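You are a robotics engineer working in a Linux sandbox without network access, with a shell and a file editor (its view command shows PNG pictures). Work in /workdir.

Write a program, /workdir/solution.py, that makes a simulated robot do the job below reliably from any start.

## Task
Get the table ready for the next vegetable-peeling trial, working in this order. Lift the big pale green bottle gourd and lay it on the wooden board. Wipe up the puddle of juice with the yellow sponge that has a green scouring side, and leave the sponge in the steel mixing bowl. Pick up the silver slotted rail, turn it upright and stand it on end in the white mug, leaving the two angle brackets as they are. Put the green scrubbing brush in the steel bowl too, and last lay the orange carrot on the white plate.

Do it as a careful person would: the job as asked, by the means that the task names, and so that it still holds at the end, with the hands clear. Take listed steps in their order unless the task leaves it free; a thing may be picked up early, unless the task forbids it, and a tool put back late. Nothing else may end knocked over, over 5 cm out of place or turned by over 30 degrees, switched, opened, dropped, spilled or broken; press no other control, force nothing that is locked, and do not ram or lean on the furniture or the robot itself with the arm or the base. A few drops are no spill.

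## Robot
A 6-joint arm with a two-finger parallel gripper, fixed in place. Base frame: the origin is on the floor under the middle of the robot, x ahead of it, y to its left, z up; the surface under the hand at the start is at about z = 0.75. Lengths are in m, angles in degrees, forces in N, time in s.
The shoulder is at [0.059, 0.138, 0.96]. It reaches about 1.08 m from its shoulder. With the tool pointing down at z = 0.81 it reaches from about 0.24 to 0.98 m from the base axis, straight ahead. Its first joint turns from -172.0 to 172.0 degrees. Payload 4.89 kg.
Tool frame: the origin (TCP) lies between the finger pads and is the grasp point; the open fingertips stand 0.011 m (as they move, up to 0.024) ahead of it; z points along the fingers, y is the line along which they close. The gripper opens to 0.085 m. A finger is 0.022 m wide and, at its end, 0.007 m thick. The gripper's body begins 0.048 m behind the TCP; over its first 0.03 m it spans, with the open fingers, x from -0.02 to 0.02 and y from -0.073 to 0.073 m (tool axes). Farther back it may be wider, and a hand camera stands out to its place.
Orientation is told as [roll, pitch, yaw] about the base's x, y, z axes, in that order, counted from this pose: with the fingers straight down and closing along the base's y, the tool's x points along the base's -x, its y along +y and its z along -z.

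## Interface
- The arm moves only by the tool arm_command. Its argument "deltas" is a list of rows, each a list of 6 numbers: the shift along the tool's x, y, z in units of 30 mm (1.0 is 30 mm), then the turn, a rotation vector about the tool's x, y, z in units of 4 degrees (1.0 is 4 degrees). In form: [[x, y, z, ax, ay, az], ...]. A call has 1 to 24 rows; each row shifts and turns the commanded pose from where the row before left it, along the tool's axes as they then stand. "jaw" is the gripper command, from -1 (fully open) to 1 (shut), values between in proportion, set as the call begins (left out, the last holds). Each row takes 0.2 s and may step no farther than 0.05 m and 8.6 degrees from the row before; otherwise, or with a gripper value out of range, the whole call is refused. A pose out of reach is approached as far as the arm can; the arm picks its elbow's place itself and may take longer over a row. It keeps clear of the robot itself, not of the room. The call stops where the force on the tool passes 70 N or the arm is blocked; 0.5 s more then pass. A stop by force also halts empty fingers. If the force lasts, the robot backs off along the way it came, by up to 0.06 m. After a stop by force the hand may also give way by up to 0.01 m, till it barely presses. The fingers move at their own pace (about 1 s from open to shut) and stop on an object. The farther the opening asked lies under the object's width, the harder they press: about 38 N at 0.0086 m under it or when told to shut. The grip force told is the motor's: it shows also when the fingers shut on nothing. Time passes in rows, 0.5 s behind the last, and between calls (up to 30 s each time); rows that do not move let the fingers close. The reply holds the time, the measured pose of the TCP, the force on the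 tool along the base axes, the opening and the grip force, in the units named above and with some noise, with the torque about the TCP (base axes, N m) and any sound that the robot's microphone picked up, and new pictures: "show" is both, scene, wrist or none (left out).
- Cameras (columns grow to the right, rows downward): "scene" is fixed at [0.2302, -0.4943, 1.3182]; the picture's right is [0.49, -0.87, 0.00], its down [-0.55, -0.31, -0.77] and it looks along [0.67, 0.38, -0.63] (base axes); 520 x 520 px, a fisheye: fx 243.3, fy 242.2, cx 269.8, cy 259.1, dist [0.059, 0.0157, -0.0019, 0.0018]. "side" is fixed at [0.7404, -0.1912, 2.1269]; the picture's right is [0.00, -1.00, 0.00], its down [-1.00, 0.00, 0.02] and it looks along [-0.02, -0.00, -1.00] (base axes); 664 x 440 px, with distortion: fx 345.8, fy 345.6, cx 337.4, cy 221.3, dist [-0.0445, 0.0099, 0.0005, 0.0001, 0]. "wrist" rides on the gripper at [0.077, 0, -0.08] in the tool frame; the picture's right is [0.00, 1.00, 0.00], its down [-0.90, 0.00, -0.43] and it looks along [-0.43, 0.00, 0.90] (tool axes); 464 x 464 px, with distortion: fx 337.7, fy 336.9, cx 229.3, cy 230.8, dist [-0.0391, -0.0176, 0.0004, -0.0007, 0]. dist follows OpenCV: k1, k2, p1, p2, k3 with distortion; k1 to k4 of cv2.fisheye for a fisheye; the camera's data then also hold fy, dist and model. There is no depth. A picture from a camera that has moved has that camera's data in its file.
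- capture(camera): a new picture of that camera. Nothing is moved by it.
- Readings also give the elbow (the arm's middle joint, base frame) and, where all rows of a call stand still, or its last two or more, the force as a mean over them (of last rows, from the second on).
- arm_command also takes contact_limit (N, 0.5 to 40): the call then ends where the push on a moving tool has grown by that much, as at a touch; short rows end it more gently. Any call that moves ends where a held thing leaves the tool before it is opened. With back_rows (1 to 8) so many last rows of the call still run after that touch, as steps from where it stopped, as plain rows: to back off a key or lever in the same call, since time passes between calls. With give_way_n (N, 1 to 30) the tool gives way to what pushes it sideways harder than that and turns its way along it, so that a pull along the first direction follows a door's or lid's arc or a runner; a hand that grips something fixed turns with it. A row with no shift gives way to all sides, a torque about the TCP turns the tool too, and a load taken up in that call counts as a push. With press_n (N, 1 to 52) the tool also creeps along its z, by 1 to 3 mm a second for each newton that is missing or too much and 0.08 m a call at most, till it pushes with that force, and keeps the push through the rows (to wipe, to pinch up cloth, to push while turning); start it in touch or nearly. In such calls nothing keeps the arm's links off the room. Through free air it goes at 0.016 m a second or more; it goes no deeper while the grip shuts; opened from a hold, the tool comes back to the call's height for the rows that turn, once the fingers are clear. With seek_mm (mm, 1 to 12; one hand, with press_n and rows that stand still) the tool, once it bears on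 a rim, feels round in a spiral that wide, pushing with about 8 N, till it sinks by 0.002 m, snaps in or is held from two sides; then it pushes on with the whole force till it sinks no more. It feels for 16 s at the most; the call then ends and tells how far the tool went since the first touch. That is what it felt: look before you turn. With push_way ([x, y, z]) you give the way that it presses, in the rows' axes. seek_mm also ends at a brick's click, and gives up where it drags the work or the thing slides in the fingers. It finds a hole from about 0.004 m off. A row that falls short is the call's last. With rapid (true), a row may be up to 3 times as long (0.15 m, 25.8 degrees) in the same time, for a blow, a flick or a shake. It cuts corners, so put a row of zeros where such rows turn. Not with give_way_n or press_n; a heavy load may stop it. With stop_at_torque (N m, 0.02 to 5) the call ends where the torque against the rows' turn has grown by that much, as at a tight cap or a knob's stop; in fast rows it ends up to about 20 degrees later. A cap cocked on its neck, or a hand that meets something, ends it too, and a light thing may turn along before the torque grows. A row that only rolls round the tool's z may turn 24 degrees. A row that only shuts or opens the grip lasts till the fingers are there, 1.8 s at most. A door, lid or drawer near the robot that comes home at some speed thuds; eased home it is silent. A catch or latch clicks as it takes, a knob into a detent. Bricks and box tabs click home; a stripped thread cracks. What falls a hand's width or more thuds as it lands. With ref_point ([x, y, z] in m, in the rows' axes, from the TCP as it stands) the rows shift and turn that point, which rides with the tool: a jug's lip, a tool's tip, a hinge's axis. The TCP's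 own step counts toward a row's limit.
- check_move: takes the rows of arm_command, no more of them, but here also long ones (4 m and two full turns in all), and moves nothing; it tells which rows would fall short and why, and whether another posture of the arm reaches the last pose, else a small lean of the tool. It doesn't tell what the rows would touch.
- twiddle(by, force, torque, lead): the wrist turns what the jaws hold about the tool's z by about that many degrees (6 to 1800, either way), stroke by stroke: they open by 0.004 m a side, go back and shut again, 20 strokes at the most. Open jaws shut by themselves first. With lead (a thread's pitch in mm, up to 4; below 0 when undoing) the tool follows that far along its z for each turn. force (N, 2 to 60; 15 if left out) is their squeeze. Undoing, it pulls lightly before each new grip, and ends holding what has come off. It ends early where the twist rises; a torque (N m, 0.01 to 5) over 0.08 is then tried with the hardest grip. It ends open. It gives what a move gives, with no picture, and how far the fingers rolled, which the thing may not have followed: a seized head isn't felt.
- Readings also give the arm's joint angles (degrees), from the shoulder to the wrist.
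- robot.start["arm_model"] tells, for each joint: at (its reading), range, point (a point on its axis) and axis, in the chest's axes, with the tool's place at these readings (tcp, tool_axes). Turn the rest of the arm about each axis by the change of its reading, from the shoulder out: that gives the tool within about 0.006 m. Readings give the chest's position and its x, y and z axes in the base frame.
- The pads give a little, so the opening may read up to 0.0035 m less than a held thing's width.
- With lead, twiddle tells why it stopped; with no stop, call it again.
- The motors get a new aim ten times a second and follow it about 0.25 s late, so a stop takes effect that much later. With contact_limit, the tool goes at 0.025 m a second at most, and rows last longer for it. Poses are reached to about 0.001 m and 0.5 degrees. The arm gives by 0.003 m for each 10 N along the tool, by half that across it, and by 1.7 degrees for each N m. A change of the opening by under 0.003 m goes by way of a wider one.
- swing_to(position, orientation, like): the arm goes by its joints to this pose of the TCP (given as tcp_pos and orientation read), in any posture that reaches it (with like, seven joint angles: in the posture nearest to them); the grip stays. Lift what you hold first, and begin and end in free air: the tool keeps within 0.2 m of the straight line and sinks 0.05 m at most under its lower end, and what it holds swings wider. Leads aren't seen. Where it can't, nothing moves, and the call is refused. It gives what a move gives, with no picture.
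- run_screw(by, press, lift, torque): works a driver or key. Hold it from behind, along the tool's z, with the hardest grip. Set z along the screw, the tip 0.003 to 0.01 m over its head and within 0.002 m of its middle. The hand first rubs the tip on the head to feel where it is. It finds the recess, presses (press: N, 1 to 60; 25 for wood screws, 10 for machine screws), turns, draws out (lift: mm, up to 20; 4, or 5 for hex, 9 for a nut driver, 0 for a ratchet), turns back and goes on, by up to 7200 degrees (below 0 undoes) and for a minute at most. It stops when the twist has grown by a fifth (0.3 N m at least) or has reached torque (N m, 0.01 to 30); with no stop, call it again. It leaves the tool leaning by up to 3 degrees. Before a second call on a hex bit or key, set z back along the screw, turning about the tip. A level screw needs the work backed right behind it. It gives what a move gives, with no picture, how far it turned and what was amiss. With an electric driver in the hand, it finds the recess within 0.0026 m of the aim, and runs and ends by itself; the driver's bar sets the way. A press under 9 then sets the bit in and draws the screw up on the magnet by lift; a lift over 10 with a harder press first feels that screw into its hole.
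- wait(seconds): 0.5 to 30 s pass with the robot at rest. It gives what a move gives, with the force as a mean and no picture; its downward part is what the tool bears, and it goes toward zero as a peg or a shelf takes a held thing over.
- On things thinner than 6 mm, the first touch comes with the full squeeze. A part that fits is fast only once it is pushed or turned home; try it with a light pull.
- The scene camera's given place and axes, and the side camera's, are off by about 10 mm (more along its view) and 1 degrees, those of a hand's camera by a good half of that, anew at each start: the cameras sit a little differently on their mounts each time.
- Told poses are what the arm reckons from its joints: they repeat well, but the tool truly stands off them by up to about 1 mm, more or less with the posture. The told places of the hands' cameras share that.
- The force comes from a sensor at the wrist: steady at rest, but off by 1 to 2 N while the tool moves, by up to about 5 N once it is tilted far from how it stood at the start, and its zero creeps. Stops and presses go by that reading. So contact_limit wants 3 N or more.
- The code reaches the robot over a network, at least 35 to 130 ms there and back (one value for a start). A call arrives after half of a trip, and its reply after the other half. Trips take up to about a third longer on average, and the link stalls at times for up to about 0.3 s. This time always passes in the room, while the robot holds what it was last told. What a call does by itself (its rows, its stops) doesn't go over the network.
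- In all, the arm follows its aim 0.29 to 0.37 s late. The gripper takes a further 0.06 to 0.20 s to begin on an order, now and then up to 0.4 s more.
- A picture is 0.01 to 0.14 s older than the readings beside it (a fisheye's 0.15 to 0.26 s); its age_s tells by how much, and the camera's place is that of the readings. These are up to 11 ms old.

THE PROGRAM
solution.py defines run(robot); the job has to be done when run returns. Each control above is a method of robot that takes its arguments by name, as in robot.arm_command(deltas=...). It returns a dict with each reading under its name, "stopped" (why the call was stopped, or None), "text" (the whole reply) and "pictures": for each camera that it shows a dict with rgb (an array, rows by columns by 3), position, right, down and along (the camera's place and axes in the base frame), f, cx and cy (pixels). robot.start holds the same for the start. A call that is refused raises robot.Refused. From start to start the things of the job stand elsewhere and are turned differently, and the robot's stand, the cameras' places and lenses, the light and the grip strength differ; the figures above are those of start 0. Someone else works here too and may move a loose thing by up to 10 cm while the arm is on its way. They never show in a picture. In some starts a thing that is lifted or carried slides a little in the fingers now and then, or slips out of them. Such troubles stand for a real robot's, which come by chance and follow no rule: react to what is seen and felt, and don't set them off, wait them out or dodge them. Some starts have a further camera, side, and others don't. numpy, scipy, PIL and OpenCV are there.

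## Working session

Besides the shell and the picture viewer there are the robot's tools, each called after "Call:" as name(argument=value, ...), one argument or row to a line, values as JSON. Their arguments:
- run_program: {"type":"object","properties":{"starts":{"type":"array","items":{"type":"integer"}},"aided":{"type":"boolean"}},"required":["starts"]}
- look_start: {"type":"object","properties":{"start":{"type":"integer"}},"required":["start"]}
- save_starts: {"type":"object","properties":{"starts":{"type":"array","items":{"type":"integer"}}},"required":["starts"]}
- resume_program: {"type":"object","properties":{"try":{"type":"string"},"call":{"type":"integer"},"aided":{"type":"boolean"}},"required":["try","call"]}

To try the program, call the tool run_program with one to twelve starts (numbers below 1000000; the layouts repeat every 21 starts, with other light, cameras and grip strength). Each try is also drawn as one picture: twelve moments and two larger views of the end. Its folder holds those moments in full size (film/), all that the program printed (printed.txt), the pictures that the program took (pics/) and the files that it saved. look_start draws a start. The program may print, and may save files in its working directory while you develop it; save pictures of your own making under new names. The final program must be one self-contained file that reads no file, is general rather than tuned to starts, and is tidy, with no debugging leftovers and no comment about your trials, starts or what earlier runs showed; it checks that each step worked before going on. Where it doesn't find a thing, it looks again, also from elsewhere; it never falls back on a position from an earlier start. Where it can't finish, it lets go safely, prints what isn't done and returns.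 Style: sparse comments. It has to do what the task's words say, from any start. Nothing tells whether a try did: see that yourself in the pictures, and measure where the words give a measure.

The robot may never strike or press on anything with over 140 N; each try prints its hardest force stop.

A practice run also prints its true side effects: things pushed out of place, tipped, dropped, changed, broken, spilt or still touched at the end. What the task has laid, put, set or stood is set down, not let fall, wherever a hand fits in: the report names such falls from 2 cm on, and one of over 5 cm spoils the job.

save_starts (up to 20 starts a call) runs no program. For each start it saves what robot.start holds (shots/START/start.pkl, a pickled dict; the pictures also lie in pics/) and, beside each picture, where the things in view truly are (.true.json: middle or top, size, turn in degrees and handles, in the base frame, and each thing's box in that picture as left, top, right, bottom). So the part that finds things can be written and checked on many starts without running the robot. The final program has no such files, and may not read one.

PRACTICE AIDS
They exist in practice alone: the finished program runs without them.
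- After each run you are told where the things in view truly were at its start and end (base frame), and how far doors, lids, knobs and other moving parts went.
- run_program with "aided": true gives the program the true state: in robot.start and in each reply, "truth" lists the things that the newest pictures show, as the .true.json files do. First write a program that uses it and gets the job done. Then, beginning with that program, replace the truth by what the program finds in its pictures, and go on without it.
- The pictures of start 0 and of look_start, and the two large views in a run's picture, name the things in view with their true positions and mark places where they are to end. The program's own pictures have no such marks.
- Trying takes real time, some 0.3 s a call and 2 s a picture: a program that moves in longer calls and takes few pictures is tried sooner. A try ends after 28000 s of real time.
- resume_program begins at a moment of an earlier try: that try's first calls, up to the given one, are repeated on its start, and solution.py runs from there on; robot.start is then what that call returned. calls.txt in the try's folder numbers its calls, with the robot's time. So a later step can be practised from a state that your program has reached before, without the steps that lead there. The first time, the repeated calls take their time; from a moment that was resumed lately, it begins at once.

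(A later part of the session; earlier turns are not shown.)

Call:
run_program(
  starts=[21,22,23,24,25,26,27,28,29,30,31,35],
  aided=true,
)

```text
start 21: the program ran to its end; ended at 239 s after 128 calls; force stops 0; side effects: none; picture: runs/015_start21/film.png
truly, at the start (base frame, m): bottle gourd middle [0.818, 0.052, 0.794], turned -29.0 degrees; board top [0.45, 0.2, 0.772], turned -90.0 degrees; sponge middle [0.571, -0.133, 0.766]; steel mixing bowl middle [0.876, -0.531, 0.8], turned -97.0 degrees; slotted rail middle [0.719, -0.228, 0.76], turned -90.0 degrees; mug middle [0.668, -0.5, 0.797], turned -16.0 degrees; vegetable brush middle [0.454, -0.14, 0.782], turned 102.0 degrees; carrot middle [0.833, 0.513, 0.766], turned -143.0 degrees; dinner plate middle [0.4, -0.525, 0.762], turned 136.0 degrees; wooden board middle [0.45, 0.2, 0.761], turned -90.0 degrees
truly, at the end (base frame, m): bottle gourd middle [0.451, 0.2, 0.816], turned -90.0 degrees; board top [0.45, 0.2, 0.772], turned -90.0 degrees; sponge middle [0.879, -0.532, 0.772]; steel mixing bowl middle [0.876, -0.531, 0.8], turned -97.0 degrees; slotted rail middle [0.647, -0.497, 0.832], turned -50.0 degrees; mug middle [0.668, -0.5, 0.797], turned -16.0 degrees; vegetable brush middle [0.876, -0.533, 0.82], turned 0.0 degrees; carrot middle [0.397, -0.518, 0.783], turned 120.0 degrees; dinner plate middle [0.4, -0.525, 0.762], turned 136.0 degrees

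start 22: the program ran to its end; ended at 238 s after 126 calls; force stops 0; side effects: none; picture: runs/015_start22/film.png
truly, at the start (base frame, m): bottle gourd middle [0.818, 0.001, 0.794], turned -29.0 degrees; board top [0.45, 0.15, 0.772], turned -90.0 degrees; sponge middle [0.621, -0.19, 0.766]; steel mixing bowl middle [0.852, -0.623, 0.8], turned 91.0 degrees; slotted rail middle [0.719, -0.278, 0.76], turned -90.0 degrees; mug middle [0.611, -0.547, 0.797], turned -130.0 degrees; vegetable brush middle [0.497, -0.204, 0.782], turned -76.0 degrees; carrot middle [0.76, 0.389, 0.766], turned -66.0 degrees; dinner plate middle [0.41, -0.4, 0.762], turned -90.0 degrees; angle bracket middle [0.72, -0.247, 0.77], turned -90.0 degrees; angle bracket middle [0.721, -0.309, 0.77], turned 90.0 degrees
truly, at the end (base frame, m): bottle gourd middle [0.45, 0.148, 0.816], turned -90.0 degrees; board top [0.45, 0.15, 0.772], turned -90.0 degrees; sponge middle [0.854, -0.626, 0.772]; steel mixing bowl middle [0.852, -0.623, 0.8], turned 91.0 degrees; slotted rail middle [0.619, -0.536, 0.832], turned -53.0 degrees; mug middle [0.611, -0.547, 0.797], turned -130.0 degrees; vegetable brush middle [0.858, -0.625, 0.82], turned 160.0 degrees; carrot middle [0.41, -0.406, 0.784], turned -80.0 degrees; dinner plate middle [0.41, -0.4, 0.762], turned -90.0 degrees

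start 23: the program ran to its end; ended at 273 s after 141 calls; force stops 0; side effects: none; picture: runs/015_start23/film.png
truly, at the start (base frame, m): bottle gourd middle [0.818, 0.152, 0.794], turned -29.0 degrees; board top [0.445, 0.296, 0.772], turned 104.0 degrees; sponge middle [0.726, -0.017, 0.766]; steel mixing bowl middle [0.884, -0.455, 0.8], turned -20.0 degrees; slotted rail middle [0.719, -0.128, 0.76], turned -90.0 degrees; mug middle [0.609, -0.278, 0.797], turned 130.0 degrees; vegetable brush middle [0.433, -0.055, 0.782], turned -74.0 degrees; carrot middle [0.799, 0.549, 0.766], turned 141.0 degrees; dinner plate middle [0.377, -0.347, 0.762], turned -169.0 degrees; angle bracket middle [0.72, -0.097, 0.77], turned -90.0 degrees; angle bracket middle [0.721, -0.159, 0.77], turned 90.0 degrees
truly, at the end (base frame, m): bottle gourd middle [0.443, 0.295, 0.816], turned -76.0 degrees; board top [0.445, 0.296, 0.772], turned 104.0 degrees; sponge middle [0.887, -0.457, 0.772]; steel mixing bowl middle [0.884, -0.455, 0.8], turned -20.0 degrees; slotted rail middle [0.616, -0.298, 0.832], turned -37.0 degrees; mug middle [0.609, -0.278, 0.797], turned 130.0 degrees; vegetable brush middle [0.887, -0.455, 0.82], turned -159.0 degrees; carrot middle [0.382, -0.35, 0.784], turned -20.0 degrees; dinner plate middle [0.377, -0.347, 0.762], turned -169.0 degrees

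start 24: the program ran to its end; ended at 256 s after 141 calls; force stops 0; side effects: none; picture: runs/015_start24/film.png
truly, at the start (base frame, m): bottle gourd middle [0.868, 0.002, 0.794], turned -29.0 degrees; board top [0.483, 0.157, 0.772], turned -26.0 degrees; sponge middle [0.628, -0.196, 0.766]; steel mixing bowl middle [0.911, -0.61, 0.8], turned -149.0 degrees; slotted rail middle [0.769, -0.278, 0.76], turned -90.0 degrees; mug middle [0.677, -0.647, 0.797], turned -118.0 degrees; vegetable brush middle [0.337, -0.185, 0.782], turned -134.0 degrees; carrot middle [0.843, 0.242, 0.766], turned 39.0 degrees; dinner plate middle [0.425, -0.453, 0.762], turned 131.0 degrees; wooden board middle [0.483, 0.157, 0.761], turned -26.0 degrees
truly, at the end (base frame, m): bottle gourd middle [0.48, 0.154, 0.816], turned -26.0 degrees; board top [0.483, 0.157, 0.772], turned -26.0 degrees; sponge middle [0.91, -0.611, 0.772]; steel mixing bowl middle [0.909, -0.61, 0.8], turned -150.0 degrees; slotted rail middle [0.685, -0.625, 0.832], turned -5.0 degrees; mug middle [0.677, -0.647, 0.797], turned -118.0 degrees; vegetable brush middle [0.917, -0.614, 0.82], turned -60.0 degrees; carrot middle [0.43, -0.452, 0.784], turned 21.0 degrees; dinner plate middle [0.425, -0.453, 0.762], turned 131.0 degrees
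Trouble: the fingers did not close on the brush.

start 25: the program ran to its end; ended at 241 s after 131 calls; force stops 0; side effects: none; picture: runs/015_start25/film.png
truly, at the start (base frame, m): bottle gourd middle [0.818, 0.052, 0.794], turned -29.0 degrees; board top [0.435, 0.195, 0.772], turned 139.0 degrees; sponge middle [0.589, -0.142, 0.766]; steel mixing bowl middle [0.897, -0.449, 0.8], turned -150.0 degrees; slotted rail middle [0.719, -0.228, 0.76], turned -90.0 degrees; mug middle [0.517, -0.56, 0.797], turned 51.0 degrees; vegetable brush middle [0.454, -0.114, 0.782], turned -28.0 degrees; carrot middle [0.74, 0.42, 0.766], turned -169.0 degrees; dinner plate middle [0.374, -0.339, 0.762], turned -104.0 degrees; angle bracket middle [0.721, -0.259, 0.77], turned 90.0 degrees; angle bracket middle [0.72, -0.197, 0.77], turned -90.0 degrees
truly, at the end (base frame, m): bottle gourd middle [0.435, 0.191, 0.816], turned -41.0 degrees; board top [0.435, 0.195, 0.772], turned 139.0 degrees; sponge middle [0.901, -0.45, 0.772]; steel mixing bowl middle [0.897, -0.449, 0.8], turned -150.0 degrees; slotted rail middle [0.504, -0.577, 0.832], turned 118.0 degrees; mug middle [0.517, -0.56, 0.797], turned 51.0 degrees; vegetable brush middle [0.9, -0.45, 0.82], turned -160.0 degrees; carrot middle [0.38, -0.337, 0.784], turned 41.0 degrees; dinner plate middle [0.374, -0.339, 0.762], turned -105.0 degrees

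start 26: the program ran to its end; ended at 257 s after 129 calls; force stops 0; side effects: none; picture: runs/015_start26/film.png
truly, at the start (base frame, m): bottle gourd middle [0.818, 0.151, 0.794], turned -29.0 degrees; board top [0.45, 0.3, 0.772], turned -90.0 degrees; sponge middle [0.595, -0.037, 0.766]; steel mixing bowl middle [0.86, -0.31, 0.8], turned -90.0 degrees; slotted rail middle [0.719, -0.128, 0.76], turned -90.0 degrees; mug middle [0.721, -0.495, 0.797], turned -97.0 degrees; vegetable brush middle [0.282, -0.115, 0.782], turned -57.0 degrees; carrot middle [0.729, 0.681, 0.766], turned -111.0 degrees; dinner plate middle [0.385, -0.38, 0.762], turned 81.0 degrees; angle bracket middle [0.721, -0.159, 0.77], turned 90.0 degrees; angle bracket middle [0.72, -0.097, 0.77], turned -90.0 degrees
truly, at the end (base frame, m): bottle gourd middle [0.449, 0.298, 0.816], turned -90.0 degrees; board top [0.45, 0.3, 0.772], turned -90.0 degrees; sponge middle [0.861, -0.31, 0.772]; steel mixing bowl middle [0.86, -0.31, 0.8], turned -90.0 degrees; slotted rail middle [0.725, -0.478, 0.832], turned -45.0 degrees; mug middle [0.721, -0.495, 0.797], turned -97.0 degrees; vegetable brush middle [0.858, -0.311, 0.819], turned -140.0 degrees; carrot middle [0.375, -0.372, 0.78], turned 141.0 degrees; dinner plate middle [0.385, -0.38, 0.762], turned 81.0 degrees

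start 27: the program ran to its end; ended at 245 s after 128 calls; force stops 0; side effects: none; picture: runs/015_start27/film.png
truly, at the start (base frame, m): bottle gourd middle [0.818, 0.151, 0.794], turned -29.0 degrees; board top [0.45, 0.3, 0.772], turned -90.0 degrees; sponge middle [0.515, -0.048, 0.766]; steel mixing bowl middle [0.827, -0.339, 0.8], turned 6.0 degrees; slotted rail middle [0.719, -0.128, 0.76], turned -90.0 degrees; mug middle [0.515, -0.186, 0.797], turned 121.0 degrees; vegetable brush middle [0.316, 0.025, 0.782], turned -131.0 degrees; carrot middle [0.817, 0.395, 0.766], turned -74.0 degrees; dinner plate middle [0.418, -0.444, 0.762], turned 120.0 degrees; wooden board middle [0.45, 0.3, 0.761], turned -90.0 degrees; angle bracket middle [0.72, -0.097, 0.77], turned -90.0 degrees; angle bracket middle [0.721, -0.159, 0.77], turned 90.0 degrees
truly, at the end (base frame, m): bottle gourd middle [0.448, 0.301, 0.816], turned -90.0 degrees; board top [0.45, 0.3, 0.772], turned -90.0 degrees; sponge middle [0.828, -0.339, 0.772]; steel mixing bowl middle [0.827, -0.339, 0.8], turned 6.0 degrees; slotted rail middle [0.525, -0.195, 0.832], turned -33.0 degrees; mug middle [0.515, -0.186, 0.797], turned 121.0 degrees; vegetable brush middle [0.825, -0.335, 0.819], turned -80.0 degrees; carrot middle [0.417, -0.453, 0.783], turned -79.0 degrees; dinner plate middle [0.418, -0.444, 0.762], turned 120.0 degrees; courgette middle [0.45, -0.745, 0.776], turned -2.0 degrees; aubergine middle [0.46, -0.825, 0.794], turned 3.0 degrees; produce tray middle [0.46, -0.785, 0.759], turned 1.0 degrees

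start 28: the program ran to its end; ended at 269 s after 146 calls; force stops 0; side effects: none; picture: runs/015_start28/film.png
truly, at the start (base frame, m): bottle gourd middle [0.918, 0.201, 0.794], turned -29.0 degrees; board top [0.55, 0.35, 0.772], turned -90.0 degrees; sponge middle [0.627, 0.031, 0.766]; steel mixing bowl middle [0.854, -0.313, 0.8], turned -171.0 degrees; slotted rail middle [0.819, -0.078, 0.76], turned -90.0 degrees; mug middle [0.61, -0.454, 0.797], turned -130.0 degrees; vegetable brush middle [0.387, 0.075, 0.782], turned -94.0 degrees; carrot middle [0.962, 0.377, 0.766], turned 167.0 degrees; dinner plate middle [0.489, -0.173, 0.762], turned -69.0 degrees
truly, at the end (base frame, m): bottle gourd middle [0.548, 0.349, 0.816], turned -90.0 degrees; board top [0.55, 0.35, 0.772], turned -90.0 degrees; sponge middle [0.854, -0.313, 0.771]; steel mixing bowl middle [0.854, -0.313, 0.8], turned -171.0 degrees; slotted rail middle [0.619, -0.443, 0.832], turned 132.0 degrees; mug middle [0.61, -0.454, 0.797], turned -130.0 degrees; vegetable brush middle [0.852, -0.311, 0.819], turned -20.0 degrees; carrot middle [0.492, -0.164, 0.783], turned 83.0 degrees; dinner plate middle [0.489, -0.173, 0.762], turned -69.0 degrees
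truly, parts that move: gauge plunger slides from 0 (shut) to 123 (open) mm: -0 at the start, -0 to -0 on the way, -0 at the end; gauge power key slides from 0 (shut) to 2 (open) mm: -0 at the start, -0 to -0 on the way, -0 at the end

start 29: the program ran to its end; ended at 248 s after 130 calls; force stops 0; side effects: none; picture: runs/015_start29/film.png
truly, at the start (base frame, m): bottle gourd middle [0.818, 0.002, 0.794], turned -29.0 degrees; board top [0.448, 0.164, 0.772], turned -118.0 degrees; sponge middle [0.589, -0.279, 0.766]; steel mixing bowl middle [0.877, -0.549, 0.8], turned -55.0 degrees; slotted rail middle [0.719, -0.278, 0.76], turned -90.0 degrees; mug middle [0.624, -0.446, 0.797], turned -71.0 degrees; vegetable brush middle [0.467, -0.11, 0.782], turned 150.0 degrees; carrot middle [0.814, 0.39, 0.766], turned -107.0 degrees; dinner plate middle [0.375, -0.523, 0.762], turned 51.0 degrees
truly, at the end (base frame, m): bottle gourd middle [0.451, 0.164, 0.816], turned 62.0 degrees; board top [0.448, 0.164, 0.772], turned -118.0 degrees; sponge middle [0.872, -0.546, 0.772]; steel mixing bowl middle [0.873, -0.547, 0.8], turned -55.0 degrees; slotted rail middle [0.614, -0.432, 0.832], turned -47.0 degrees; mug middle [0.624, -0.446, 0.797], turned -71.0 degrees; vegetable brush middle [0.878, -0.551, 0.819], turned -20.0 degrees; carrot middle [0.373, -0.519, 0.785], turned 120.0 degrees; dinner plate middle [0.375, -0.523, 0.762], turned 51.0 degrees

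start 30: the program ran to its end; ended at 260 s after 139 calls; force stops 0; side effects: none; picture: runs/015_start30/film.png
truly, at the start (base frame, m): bottle gourd middle [0.868, 0.151, 0.794], turned -29.0 degrees; board top [0.482, 0.308, 0.772], turned 163.0 degrees; sponge middle [0.709, -0.017, 0.766]; steel mixing bowl middle [0.94, -0.415, 0.8], turned 107.0 degrees; slotted rail middle [0.769, -0.128, 0.76], turned -90.0 degrees; mug middle [0.694, -0.454, 0.797], turned 152.0 degrees; vegetable brush middle [0.531, 0.038, 0.782], turned -125.0 degrees; carrot middle [0.806, 0.397, 0.766], turned 92.0 degrees; dinner plate middle [0.428, -0.209, 0.762], turned -153.0 degrees; angle bracket middle [0.771, -0.159, 0.77], turned 90.0 degrees; angle bracket middle [0.77, -0.097, 0.77], turned -90.0 degrees
truly, at the end (base frame, m): bottle gourd middle [0.484, 0.302, 0.816], turned -17.0 degrees; board top [0.482, 0.308, 0.772], turned 163.0 degrees; sponge middle [0.942, -0.417, 0.772]; steel mixing bowl middle [0.94, -0.415, 0.8], turned 107.0 degrees; slotted rail middle [0.71, -0.463, 0.832], turned 135.0 degrees; mug middle [0.694, -0.454, 0.797], turned 152.0 degrees; vegetable brush middle [0.945, -0.417, 0.82], turned 160.0 degrees; carrot middle [0.435, -0.212, 0.784], turned -19.0 degrees; dinner plate middle [0.428, -0.209, 0.762], turned -153.0 degrees

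start 31: the program ran to its end; ended at 248 s after 130 calls; force stops 0; side effects: none; picture: runs/015_start31/film.png
truly, at the start (base frame, m): bottle gourd middle [0.818, 0.052, 0.794], turned -29.0 degrees; board top [0.45, 0.2, 0.772], turned -90.0 degrees; sponge middle [0.578, -0.124, 0.766]; steel mixing bowl middle [0.886, -0.488, 0.8], turned 133.0 degrees; slotted rail middle [0.719, -0.228, 0.76], turned -90.0 degrees; mug middle [0.634, -0.501, 0.797], turned 139.0 degrees; vegetable brush middle [0.341, -0.245, 0.782], turned -2.0 degrees; carrot middle [0.928, 0.458, 0.766], turned -15.0 degrees; dinner plate middle [0.41, -0.483, 0.762], turned 108.0 degrees; wooden board middle [0.45, 0.2, 0.761], turned -90.0 degrees
truly, at the end (base frame, m): bottle gourd middle [0.45, 0.2, 0.816], turned -90.0 degrees; board top [0.45, 0.2, 0.772], turned -90.0 degrees; sponge middle [0.889, -0.491, 0.772]; steel mixing bowl middle [0.886, -0.488, 0.8], turned 133.0 degrees; slotted rail middle [0.645, -0.516, 0.832], turned -51.0 degrees; mug middle [0.634, -0.501, 0.797], turned 139.0 degrees; vegetable brush middle [0.888, -0.494, 0.82], turned 99.0 degrees; carrot middle [0.411, -0.482, 0.785], turned -139.0 degrees; dinner plate middle [0.41, -0.483, 0.762], turned 108.0 degrees

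start 35: the program ran to its end; ended at 270 s after 139 calls; force stops 0; side effects: sponge was let fall 2 cm into its place; picture: runs/015_start35/film.png
truly, at the start (base frame, m): bottle gourd middle [0.968, 0.101, 0.794], turned -29.0 degrees; board top [0.6, 0.25, 0.772], turned -90.0 degrees; sponge middle [0.706, -0.016, 0.766]; steel mixing bowl middle [1.022, -0.43, 0.8], turned 168.0 degrees; slotted rail middle [0.869, -0.178, 0.76], turned -90.0 degrees; mug middle [0.823, -0.362, 0.797], turned 81.0 degrees; vegetable brush middle [0.441, -0.1, 0.782], turned -34.0 degrees; carrot middle [0.807, 0.616, 0.766], turned 59.0 degrees; dinner plate middle [0.561, -0.359, 0.762], turned -33.0 degrees; wooden board middle [0.6, 0.25, 0.761], turned -90.0 degrees
truly, at the end (base frame, m): bottle gourd middle [0.598, 0.245, 0.816], turned -91.0 degrees; board top [0.6, 0.25, 0.772], turned -90.0 degrees; sponge middle [1.023, -0.429, 0.772]; steel mixing bowl middle [1.021, -0.428, 0.8], turned 170.0 degrees; slotted rail middle [0.819, -0.374, 0.832], turned 13.0 degrees; mug middle [0.823, -0.362, 0.797], turned 81.0 degrees; vegetable brush middle [1.025, -0.431, 0.82], turned 161.0 degrees; carrot middle [0.547, -0.354, 0.78], turned -39.0 degrees; dinner plate middle [0.561, -0.359, 0.762], turned -33.0 degrees
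```

```bash
cd /workdir; ls; ls dev; wc -l src/*.py
```

```text
dev
pics
runs
shots
solution.py
src
start0
E.pkl
L.pkl
R.pkl
aid.py
around.sh
bank.py
base.py
build.sh
cam.py
data.py
debug.py
det_bowl.pkl
det_mug.pkl
det_plate.pkl
drops.py
inhand.py
keep_solution.py
lay.py
lg.sh
lib.py
m.png
m.py
m1.png
m2.png
mf.py
mont.py
mr.py
replay.py
scene0.png
scene1.png
scene2.png
side0.png
side1.png
t1.py
t10.py
t11.py
t12.py
t13.py
t14.py
t15.py
t16.py
t17.py
t18.py
t2.py
t3.py
t4.py
t5.py
t6.py
t7.py
t8.py
t9.py
wrist0.png
wrist1.png
wrist2.png
  180 src/a_motion.py
  199 src/b_camera.py
  258 src/c_shapes.py
  452 src/d_plan.py
  369 src/e_job.py
 1458 total
```

```bash
cd /workdir; cat src/a_motion.py src/b_camera.py
```

```text
import copy
import itertools

import cv2
import numpy as np
from scipy import ndimage
from scipy.optimize import least_squares
from scipy.spatial.transform import Rotation

TABLE = 0.75
OPEN = 0.085
UP = np.array([0.0, 0.0, 1.0])
TOOL_DOWN = np.diag([-1.0, 1.0, -1.0])
SHOULDER = np.array([0.06, 0.0, 0.96])
UPPER_ARM, FOREARM, WRIST_SIDE, WRIST_AHEAD, HAND = 0.425, 0.392, 0.134, 0.1, 0.242
JOINT_LOW = np.array([-165.0, -85.0, 10.0, -55.0, 14.0, -172.0])
JOINT_HIGH = np.array([165.0, 105.0, 160.0, 265.0, 150.0, 172.0])
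LENS = np.array([0.077, 0.0, -0.08])
GAZE = np.array([-0.429, 0.0, 0.903])


class Trouble(Exception):
    pass


# ---------------------------------------------------------------- geometry

def unit(v):
    return np.asarray(v, float) / np.linalg.norm(v)


def heading(degrees):
    return np.array([np.cos(np.radians(degrees)), np.sin(np.radians(degrees)), 0.0])


def bearing(v):
    return float(np.degrees(np.arctan2(v[1], v[0])))


def wrap(degrees, period=360.0):
    return (degrees + period / 2) % period - period / 2


def at_height(p, z):
    return np.array([p[0], p[1], z])


def flat_distance(a, b):
    return float(np.hypot(a[0] - b[0], a[1] - b[1]))


def turn(axis, degrees):
    return Rotation.from_rotvec(unit(axis) * np.radians(degrees)).as_matrix()


def angle_between(a, b):
    return float(np.degrees(Rotation.from_matrix(a.T @ b).magnitude()))


def tool_axes(yaw, lean=0.0, toward=None):
    """Fingers down with the camera looking along yaw, then leant so that they point toward a bearing."""
    toward = yaw if toward is None else toward
    return turn(heading(toward - 90), lean) @ turn(UP, yaw) @ TOOL_DOWN


def fingertip(width):
    return 0.024 - 0.013 * (width / OPEN) ** 3


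def joints_for(p, axes):
    """Elbow-up joint angles for a tool pose, or None where it is not comfortably in reach."""
    centre = p - HAND * axes[:, 2] - SHOULDER
    radius = np.hypot(centre[0], centre[1])
    if radius < WRIST_SIDE + 0.05:
        return None
    pan = bearing(centre) - np.degrees(np.arcsin(WRIST_SIDE / radius))
    out, side = heading(pan), heading(pan + 90)
    bend = np.degrees(np.arccos(np.clip(axes[:, 2] @ side, -1, 1)))
    if not JOINT_LOW[4] < bend < JOINT_HIGH[4]:
        return None
    link = unit(np.cross(axes[:, 2], side))
    x, z = (centre - WRIST_AHEAD * link) @ out, (centre - WRIST_AHEAD * link)[2]
    cosine = (x * x + z * z - UPPER_ARM ** 2 - FOREARM ** 2) / (2 * UPPER_ARM * FOREARM)
    if abs(cosine) >= 1:
        return None
    elbow = np.arccos(cosine)
    lift = np.arctan2(x, z) - np.arctan2(FOREARM * np.sin(elbow), UPPER_ARM + FOREARM * cosine)
    pitch = lift + elbow + np.arctan2(link[2], link @ out)
    spin = np.arctan2(link @ axes[:, 1], -link @ axes[:, 0])
    q = np.array([pan, np.degrees(lift), np.degrees(elbow), np.degrees(pitch), bend, np.degrees(spin)])
    return q if np.all((q > JOINT_LOW) & (q < JOINT_HIGH)) else None


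def arm_frames(q):
    """Tool place and axes for joint angles, with the wrist's three joint centres."""
    lift, elbow, pitch, bend, spin = np.radians(q[1:])
    out, side = heading(q[0]), heading(q[0] + 90)
    first = SHOULDER + UPPER_ARM * (np.sin(lift) * out + np.cos(lift) * UP)
    first = first + FOREARM * (np.sin(lift + elbow) * out + np.cos(lift + elbow) * UP)
    link = np.cos(lift + elbow - pitch) * out - np.sin(lift + elbow - pitch) * UP
    second = first + WRIST_SIDE * side
    third = second + WRIST_AHEAD * link
    z = np.cos(bend) * side + np.sin(bend) * np.cross(side, link)
    x = -np.cos(spin) * link - np.sin(spin) * np.cross(z, link)
    return third + HAND * z, np.column_stack([x, np.cross(z, x), z]), (first, second, third)


def straight_path(p0, axes0, p1, axes1):
    swing = Rotation.from_matrix(axes0.T @ axes1).as_rotvec()
    return lambda s: (p0 + s * (p1 - p0), axes0 @ Rotation.from_rotvec(s * swing).as_matrix())


# ---------------------------------------------------------------- moving

class Arm:
    def __init__(self, robot):
        self.robot = robot
        self.read(robot.start)

    def read(self, reply):
        self.p = np.array(reply["tcp_pos"], float)
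        self.axes = Rotation.from_euler("xyz", reply["orientation"], degrees=True).as_matrix() @ TOOL_DOWN
        self.q = np.delete(np.array(reply["joint angles"], float), 2)
        self.force = np.array(reply["contact_force"], float)
        self.width, self.squeeze = reply["width"], reply["grasp_force"]
        return reply["stopped"]

    def send(self, rows, **options):
        rows = [[float(v) for v in row] for row in rows]
        return self.read(self.robot.arm_command(deltas=rows, **options))

    def rows_through(self, poses):
        rows, (p, axes) = [], poses[0]
        for p_next, axes_next in poses[1:]:
            swing = Rotation.from_matrix(axes.T @ axes_next).as_rotvec(degrees=True)
            rows.append([*(axes.T @ (p_next - p) / 0.03), *(swing / 4)])
            p, axes = p_next, axes_next
        return rows

    def follow(self, path, speed=0.22, **options):
        """Runs a path of tool poses with gentle starts and stops; returns why it stopped early, if it did."""
        marks = np.linspace(0, 1, 25)
        poses = [path(s) for s in marks]
        cost = [max(np.linalg.norm(b[0] - a[0]), angle_between(a[1], b[1]) * 0.006) + 1e-7
                for a, b in zip(poses, poses[1:])]
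        done = np.concatenate([[0], np.cumsum(cost)])
        steps = done[-1] / (0.2 * speed)
        calls = int(np.ceil(steps / 21))
        count = int(np.ceil(steps / calls))
        pace = np.array([0.3, 0.7] + [1.0] * (count - 2) + [0.7, 0.3] if count > 1 else [1.0])
        for call in range(calls):
            share = (call + np.concatenate([[0], np.cumsum(pace)]) / pace.sum()) / calls
            poses = [path(s) for s in np.interp(share * done[-1], done, marks)]
            stopped = self.send(self.rows_through(poses), **options)
            if stopped:
                return stopped
        return None

    def move(self, p, axes=None, speed=0.15, **options):
        axes = self.axes if axes is None else axes
        return self.follow(straight_path(self.p, self.axes, np.asarray(p, float), axes), speed, **options)

    def settle(self, p, axes, within=0.003):
        if np.linalg.norm(p - self.p) > within or angle_between(axes, self.axes) > within * 400:
            return self.move(p, axes)
        return None

    def feel(self, p, axes, push=2.0, unloaded=None):
        """Creeps toward a pose until something pushes back; returns that push, or None on arrival."""
        unloaded = self.force if unloaded is None else unloaded
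        for _ in range(6):
            before, felt = self.p, np.linalg.norm(self.force - unloaded)
            if not self.move(p, axes, contact_limit=float(max(4.0, push - felt))):
                return None
            if np.linalg.norm(self.force - unloaded) > push or np.linalg.norm(self.p - before) < 0.0005:
                break
        return self.force - unloaded

    def jaw(self, width):
        self.send([[0] * 6], jaw=float(np.clip(1 - 2 * width / OPEN, -1, 1)))


# ---------------------------------------------------------------- seeing

def disc(radius):
    return cv2.getStructuringElement(cv2.MORPH_ELLIPSE, (2 * radius + 1, 2 * radius + 1))


def grow(mask, radius):
    work = cv2.dilate if radius > 0 else cv2.erode
    return work(mask.astype(np.uint8), disc(abs(radius))).astype(bool)


def blur(image, sigma):
    return cv2.GaussianBlur(image.astype(np.float32), (0, 0), sigma)


def blobs(mask, least):
    count, labels, stats, _ = cv2.connectedComponentsWithStats(mask.astype(np.uint8))
    order = sorted(range(1, count), key=lambda k: -stats[k, cv2.CC_STAT_AREA])
    return [labels == k for k in order if stats[k, cv2.CC_STAT_AREA] >= least]


def paint(view, polygons):
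    mask = np.zeros(view.shape, np.uint8)
    for polygon in polygons:
        cv2.fillConvexPoly(mask, np.round(polygon).astype(np.int32), 1)
    return mask.astype(bool)


def sample(image, pixels):
    pixels = np.asarray(pixels, np.float32)
    table = pixels.reshape(-1, pixels.shape[-2] if pixels.ndim > 1 else 1, 2)
    return cv2.remap(image.astype(np.float32), table, None, cv2.INTER_LINEAR).reshape(pixels.shape[:-1])


def grid(centre, half, step, z):
    x, y = (np.arange(-h, h + step / 2, step) for h in np.broadcast_to(half, 2))
    x, y = np.meshgrid(centre[0] + x, centre[1] + y, indexing="ij")
    return np.dstack([x, y, np.full_like(x, z)])


class Mount:
    """What is learnt about the hand camera: its offset from the told pose, and the table's colour in it."""

    def __init__(self):
        self.error = np.zeros(6)
        self.known = False
        self.table_colour = None


class View:
    def __init__(self, picture, mount, tcp, axes, width):
        self.mount, self.tcp, self.tool, self.width = mount, tcp, axes, width
        self.told_place = np.array(picture["position"], float)
        self.told_axes = np.column_stack([picture["right"], picture["down"], picture["along"]])
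        self.focus = np.array([picture["f"], picture.get("fy", picture["f"])])
        self.middle = np.array([picture["cx"], picture["cy"]])
        self.dist = np.array(picture.get("dist", np.zeros(5)), float)
        self.rgb = blur(picture["rgb"], 0.7)
        self.shape = self.rgb.shape[:2]
        self.read_colours()

    @property
    def place(self):
        return self.told_place + self.told_axes @ self.mount.error[:3]

    @property
    def axes(self):
        return self.told_axes @ Rotation.from_rotvec(self.mount.error[3:]).as_matrix()

    def bent(self, x, y):
        k1, k2, p1, p2, k3 = self.dist
        r2 = np.minimum(x * x + y * y, 2.0)
        gain = 1 + r2 * (k1 + r2 * (k2 + r2 * k3))
        return np.stack([x * gain + 2 * p1 * x * y + p2 * (r2 + 2 * x * x),
                         y * gain + 2 * p2 * x * y + p1 * (r2 + 2 * y * y)], -1)

    def pixels(self, points):
        local = (np.asarray(points, float) - self.place) @ self.axes
        depth = np.maximum(local[..., 2], 1e-3)
        flat = np.clip(local[..., :2] / depth[..., None], -3, 3)
        return self.bent(flat[..., 0], flat[..., 1]) * self.focus + self.middle

    def rays(self, pixels):
        seen = (np.asarray(pixels, float) - self.middle) / self.focus
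        flat = seen
        for _ in range(6):
            flat = flat + seen - self.bent(flat[..., 0], flat[..., 1])
        return np.concatenate([flat, np.ones_like(flat[..., :1])], -1) @ self.axes.T

    def on_plane(self, pixels, z):
        rays = self.rays(pixels)
        return self.place + rays * ((z - self.place[2]) / np.minimum(rays[..., 2], -0.02))[..., None]

    def sees(self, points):
        return sample(self.free, self.pixels(points)) > 0.99

    def hull(self, points):
        return cv2.convexHull(self.pixels(points).astype(np.float32))[:, 0]

    def without(self, mask, margin):
        view = copy.copy(self)
        view.free = self.free & ~grow(mask, margin)
        return view

    def fingers(self):
        mask = np.zeros(self.shape, np.uint8)
        tip = fingertip(self.width)
        spread = max(0.058 - self.width / 2, 0.03)
        for side in (-1, 1):
            for rings in (((tip, 0.0, 0.007, 0.011), (tip - 0.039, 0.0, 0.007, 0.011)),
                          ((tip - 0.008, 0.007, 0.013, 0.009), (tip - 0.04, 0.007, 0.02, 0.015)),
                          ((tip - 0.035, 0.005, 0.02, 0.019), (-0.045, 0.005 - self.width / 9, spread, 0.02))):
                corners = [[x, side * (self.width / 2 + y), z] for z, near, far, half in rings
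                           for x in (-half, half) for y in (near, far)]
                pixels = self.pixels(self.tcp + np.array(corners) @ self.tool.T)
                cv2.fillConvexPoly(mask, cv2.convexHull(pixels.astype(np.int32)), 1)
        return grow(mask, 7 if self.mount.known else 26)

    def read_colours(self):
        """Redness, blueness and brightness of each pixel as logarithms, counted from those of the table."""
        self.free = ~self.fingers()
        log = np.log(self.rgb + 6)
        colours = np.dstack([log[..., 0] - log[..., 1], log[..., 2] - log[..., 1], log[..., 1]])
        guess = self.mount.table_colour
        if guess is None:
            like = self.free & (colours[..., 0] > 0.15) & (colours[..., 0] < 0.6) & (colours[..., 1] < -0.55)
            guess = np.median(colours[like], 0) if like.sum() > 500 else np.array([0.37, -0.9, 4.8])
        for _ in range(2):
            like = self.free & np.all(np.abs(colours - guess) < [0.1, 0.2, 0.7], -1)
            if like.sum() > 4000:
                guess = np.median(colours[like], 0)
        if self.mount.table_colour is None:
            self.mount.table_colour = guess
        self.red, self.blue, self.bright = np.moveaxis(colours - guess, -1, 0).astype(np.float32)
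        self.table = self.free & (np.abs(blur(self.red, 1.5)) < 0.1) & (np.abs(blur(self.blue, 1.5)) < 0.2)


def table_texture(view, points):
    pixels = view.pixels(points)
    valid = grow(sample(view.table & (view.bright > -0.6), pixels) > 0.99, -4)
    valid &= np.linalg.norm(points - view.place, axis=-1) < 0.8
    shade = sample(view.bright, pixels) * valid
    detail = blur(shade, 1) / (blur(valid, 1) + 1e-3) - blur(shade, 4) / (blur(valid, 4) + 1e-3)
    return np.clip(detail, -0.05, 0.05) * valid, valid


def texture_shift(patch, field):
    """Offset at which a patch fits a larger field best, with a matrix that tells how sharp the fit is."""
    score = cv2.matchTemplate(field, patch, cv2.TM_CCOEFF_NORMED)
    i, j = np.unravel_index(score.argmax(), score.shape)
    if score[i, j] < 0.5 or not (0 < i < len(score) - 1 and 0 < j < len(score) - 1):
        return None
    s = score[i - 1:i + 2, j - 1:j + 2].astype(float)
    mixed = (s[0, 2] + s[2, 0] - s[0, 0] - s[2, 2]) / 4
    curve = np.array([[2 * s[1, 1] - s[0, 1] - s[2, 1], mixed], [mixed, 2 * s[1, 1] - s[1, 0] - s[1, 2]]])
    if np.linalg.eigvalsh(curve)[0] < 0.015:
        return None
    fine = np.linalg.solve(curve, [(s[2, 1] - s[0, 1]) / 2, (s[1, 2] - s[1, 0]) / 2])
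    return np.array([i, j]) + fine - len(score) // 2, np.linalg.cholesky(curve)


def calibrate(mount, views):
    """Finds the camera's offset as the one under which all views agree about the table's texture."""
    step, size, count = 0.002, 22, 0
    points = grid((0.65, -0.05), (0.45, 0.7), step, TABLE)
    for reach in (14, 4):
        maps = [table_texture(view, points) for view in views]
        edge = size + reach
        spots = [(i, j) for i in range(edge, points.shape[0] - edge, 25) for j in range(edge, points.shape[1] - edge, 25)]
        cover = [cv2.blur(valid.astype(np.float32), (2 * size + 1,) * 2) for _, valid in maps]
        pairs = []
        for a in range(len(views)):
            for b in range(a):
                found = []
                for i, j in spots:
                    if min(cover[a][i, j], cover[b][i, j]) > 0.8:
                        fit = texture_shift(maps[a][0][i - size:i + size + 1, j - size:j + size + 1],
                                            maps[b][0][i - edge:i + edge + 1, j - edge:j + edge + 1])
                        if fit:
                            found.append((points[i, j], points[i, j] + [*(fit[0] * step), 0], fit[1]))
                if found:
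                    here, there, sharp = map(np.array, zip(*found))
                    pairs.append((views[a], views[a].pixels(here), views[b], views[b].pixels(there), sharp))
        count = sum(len(pair[4]) for pair in pairs)
        if count < 30:
            break

        def misfit(error):
            mount.error = error
            gaps = [np.einsum("ni,nij->nj", (a.on_plane(pa, TABLE) - b.on_plane(pb, TABLE))[:, :2], sharp).ravel()
                    for a, pa, b, pb, sharp in pairs]
            return np.concatenate([np.concatenate(gaps) / 0.0003, error / [0.008, 0.008, 0.008, 0.015, 0.015, 0.015]])

        mount.error = least_squares(misfit, mount.error, loss="soft_l1", x_scale=0.01).x
    mount.known = count >= 30
    for view in views:
        view.read_colours()
```

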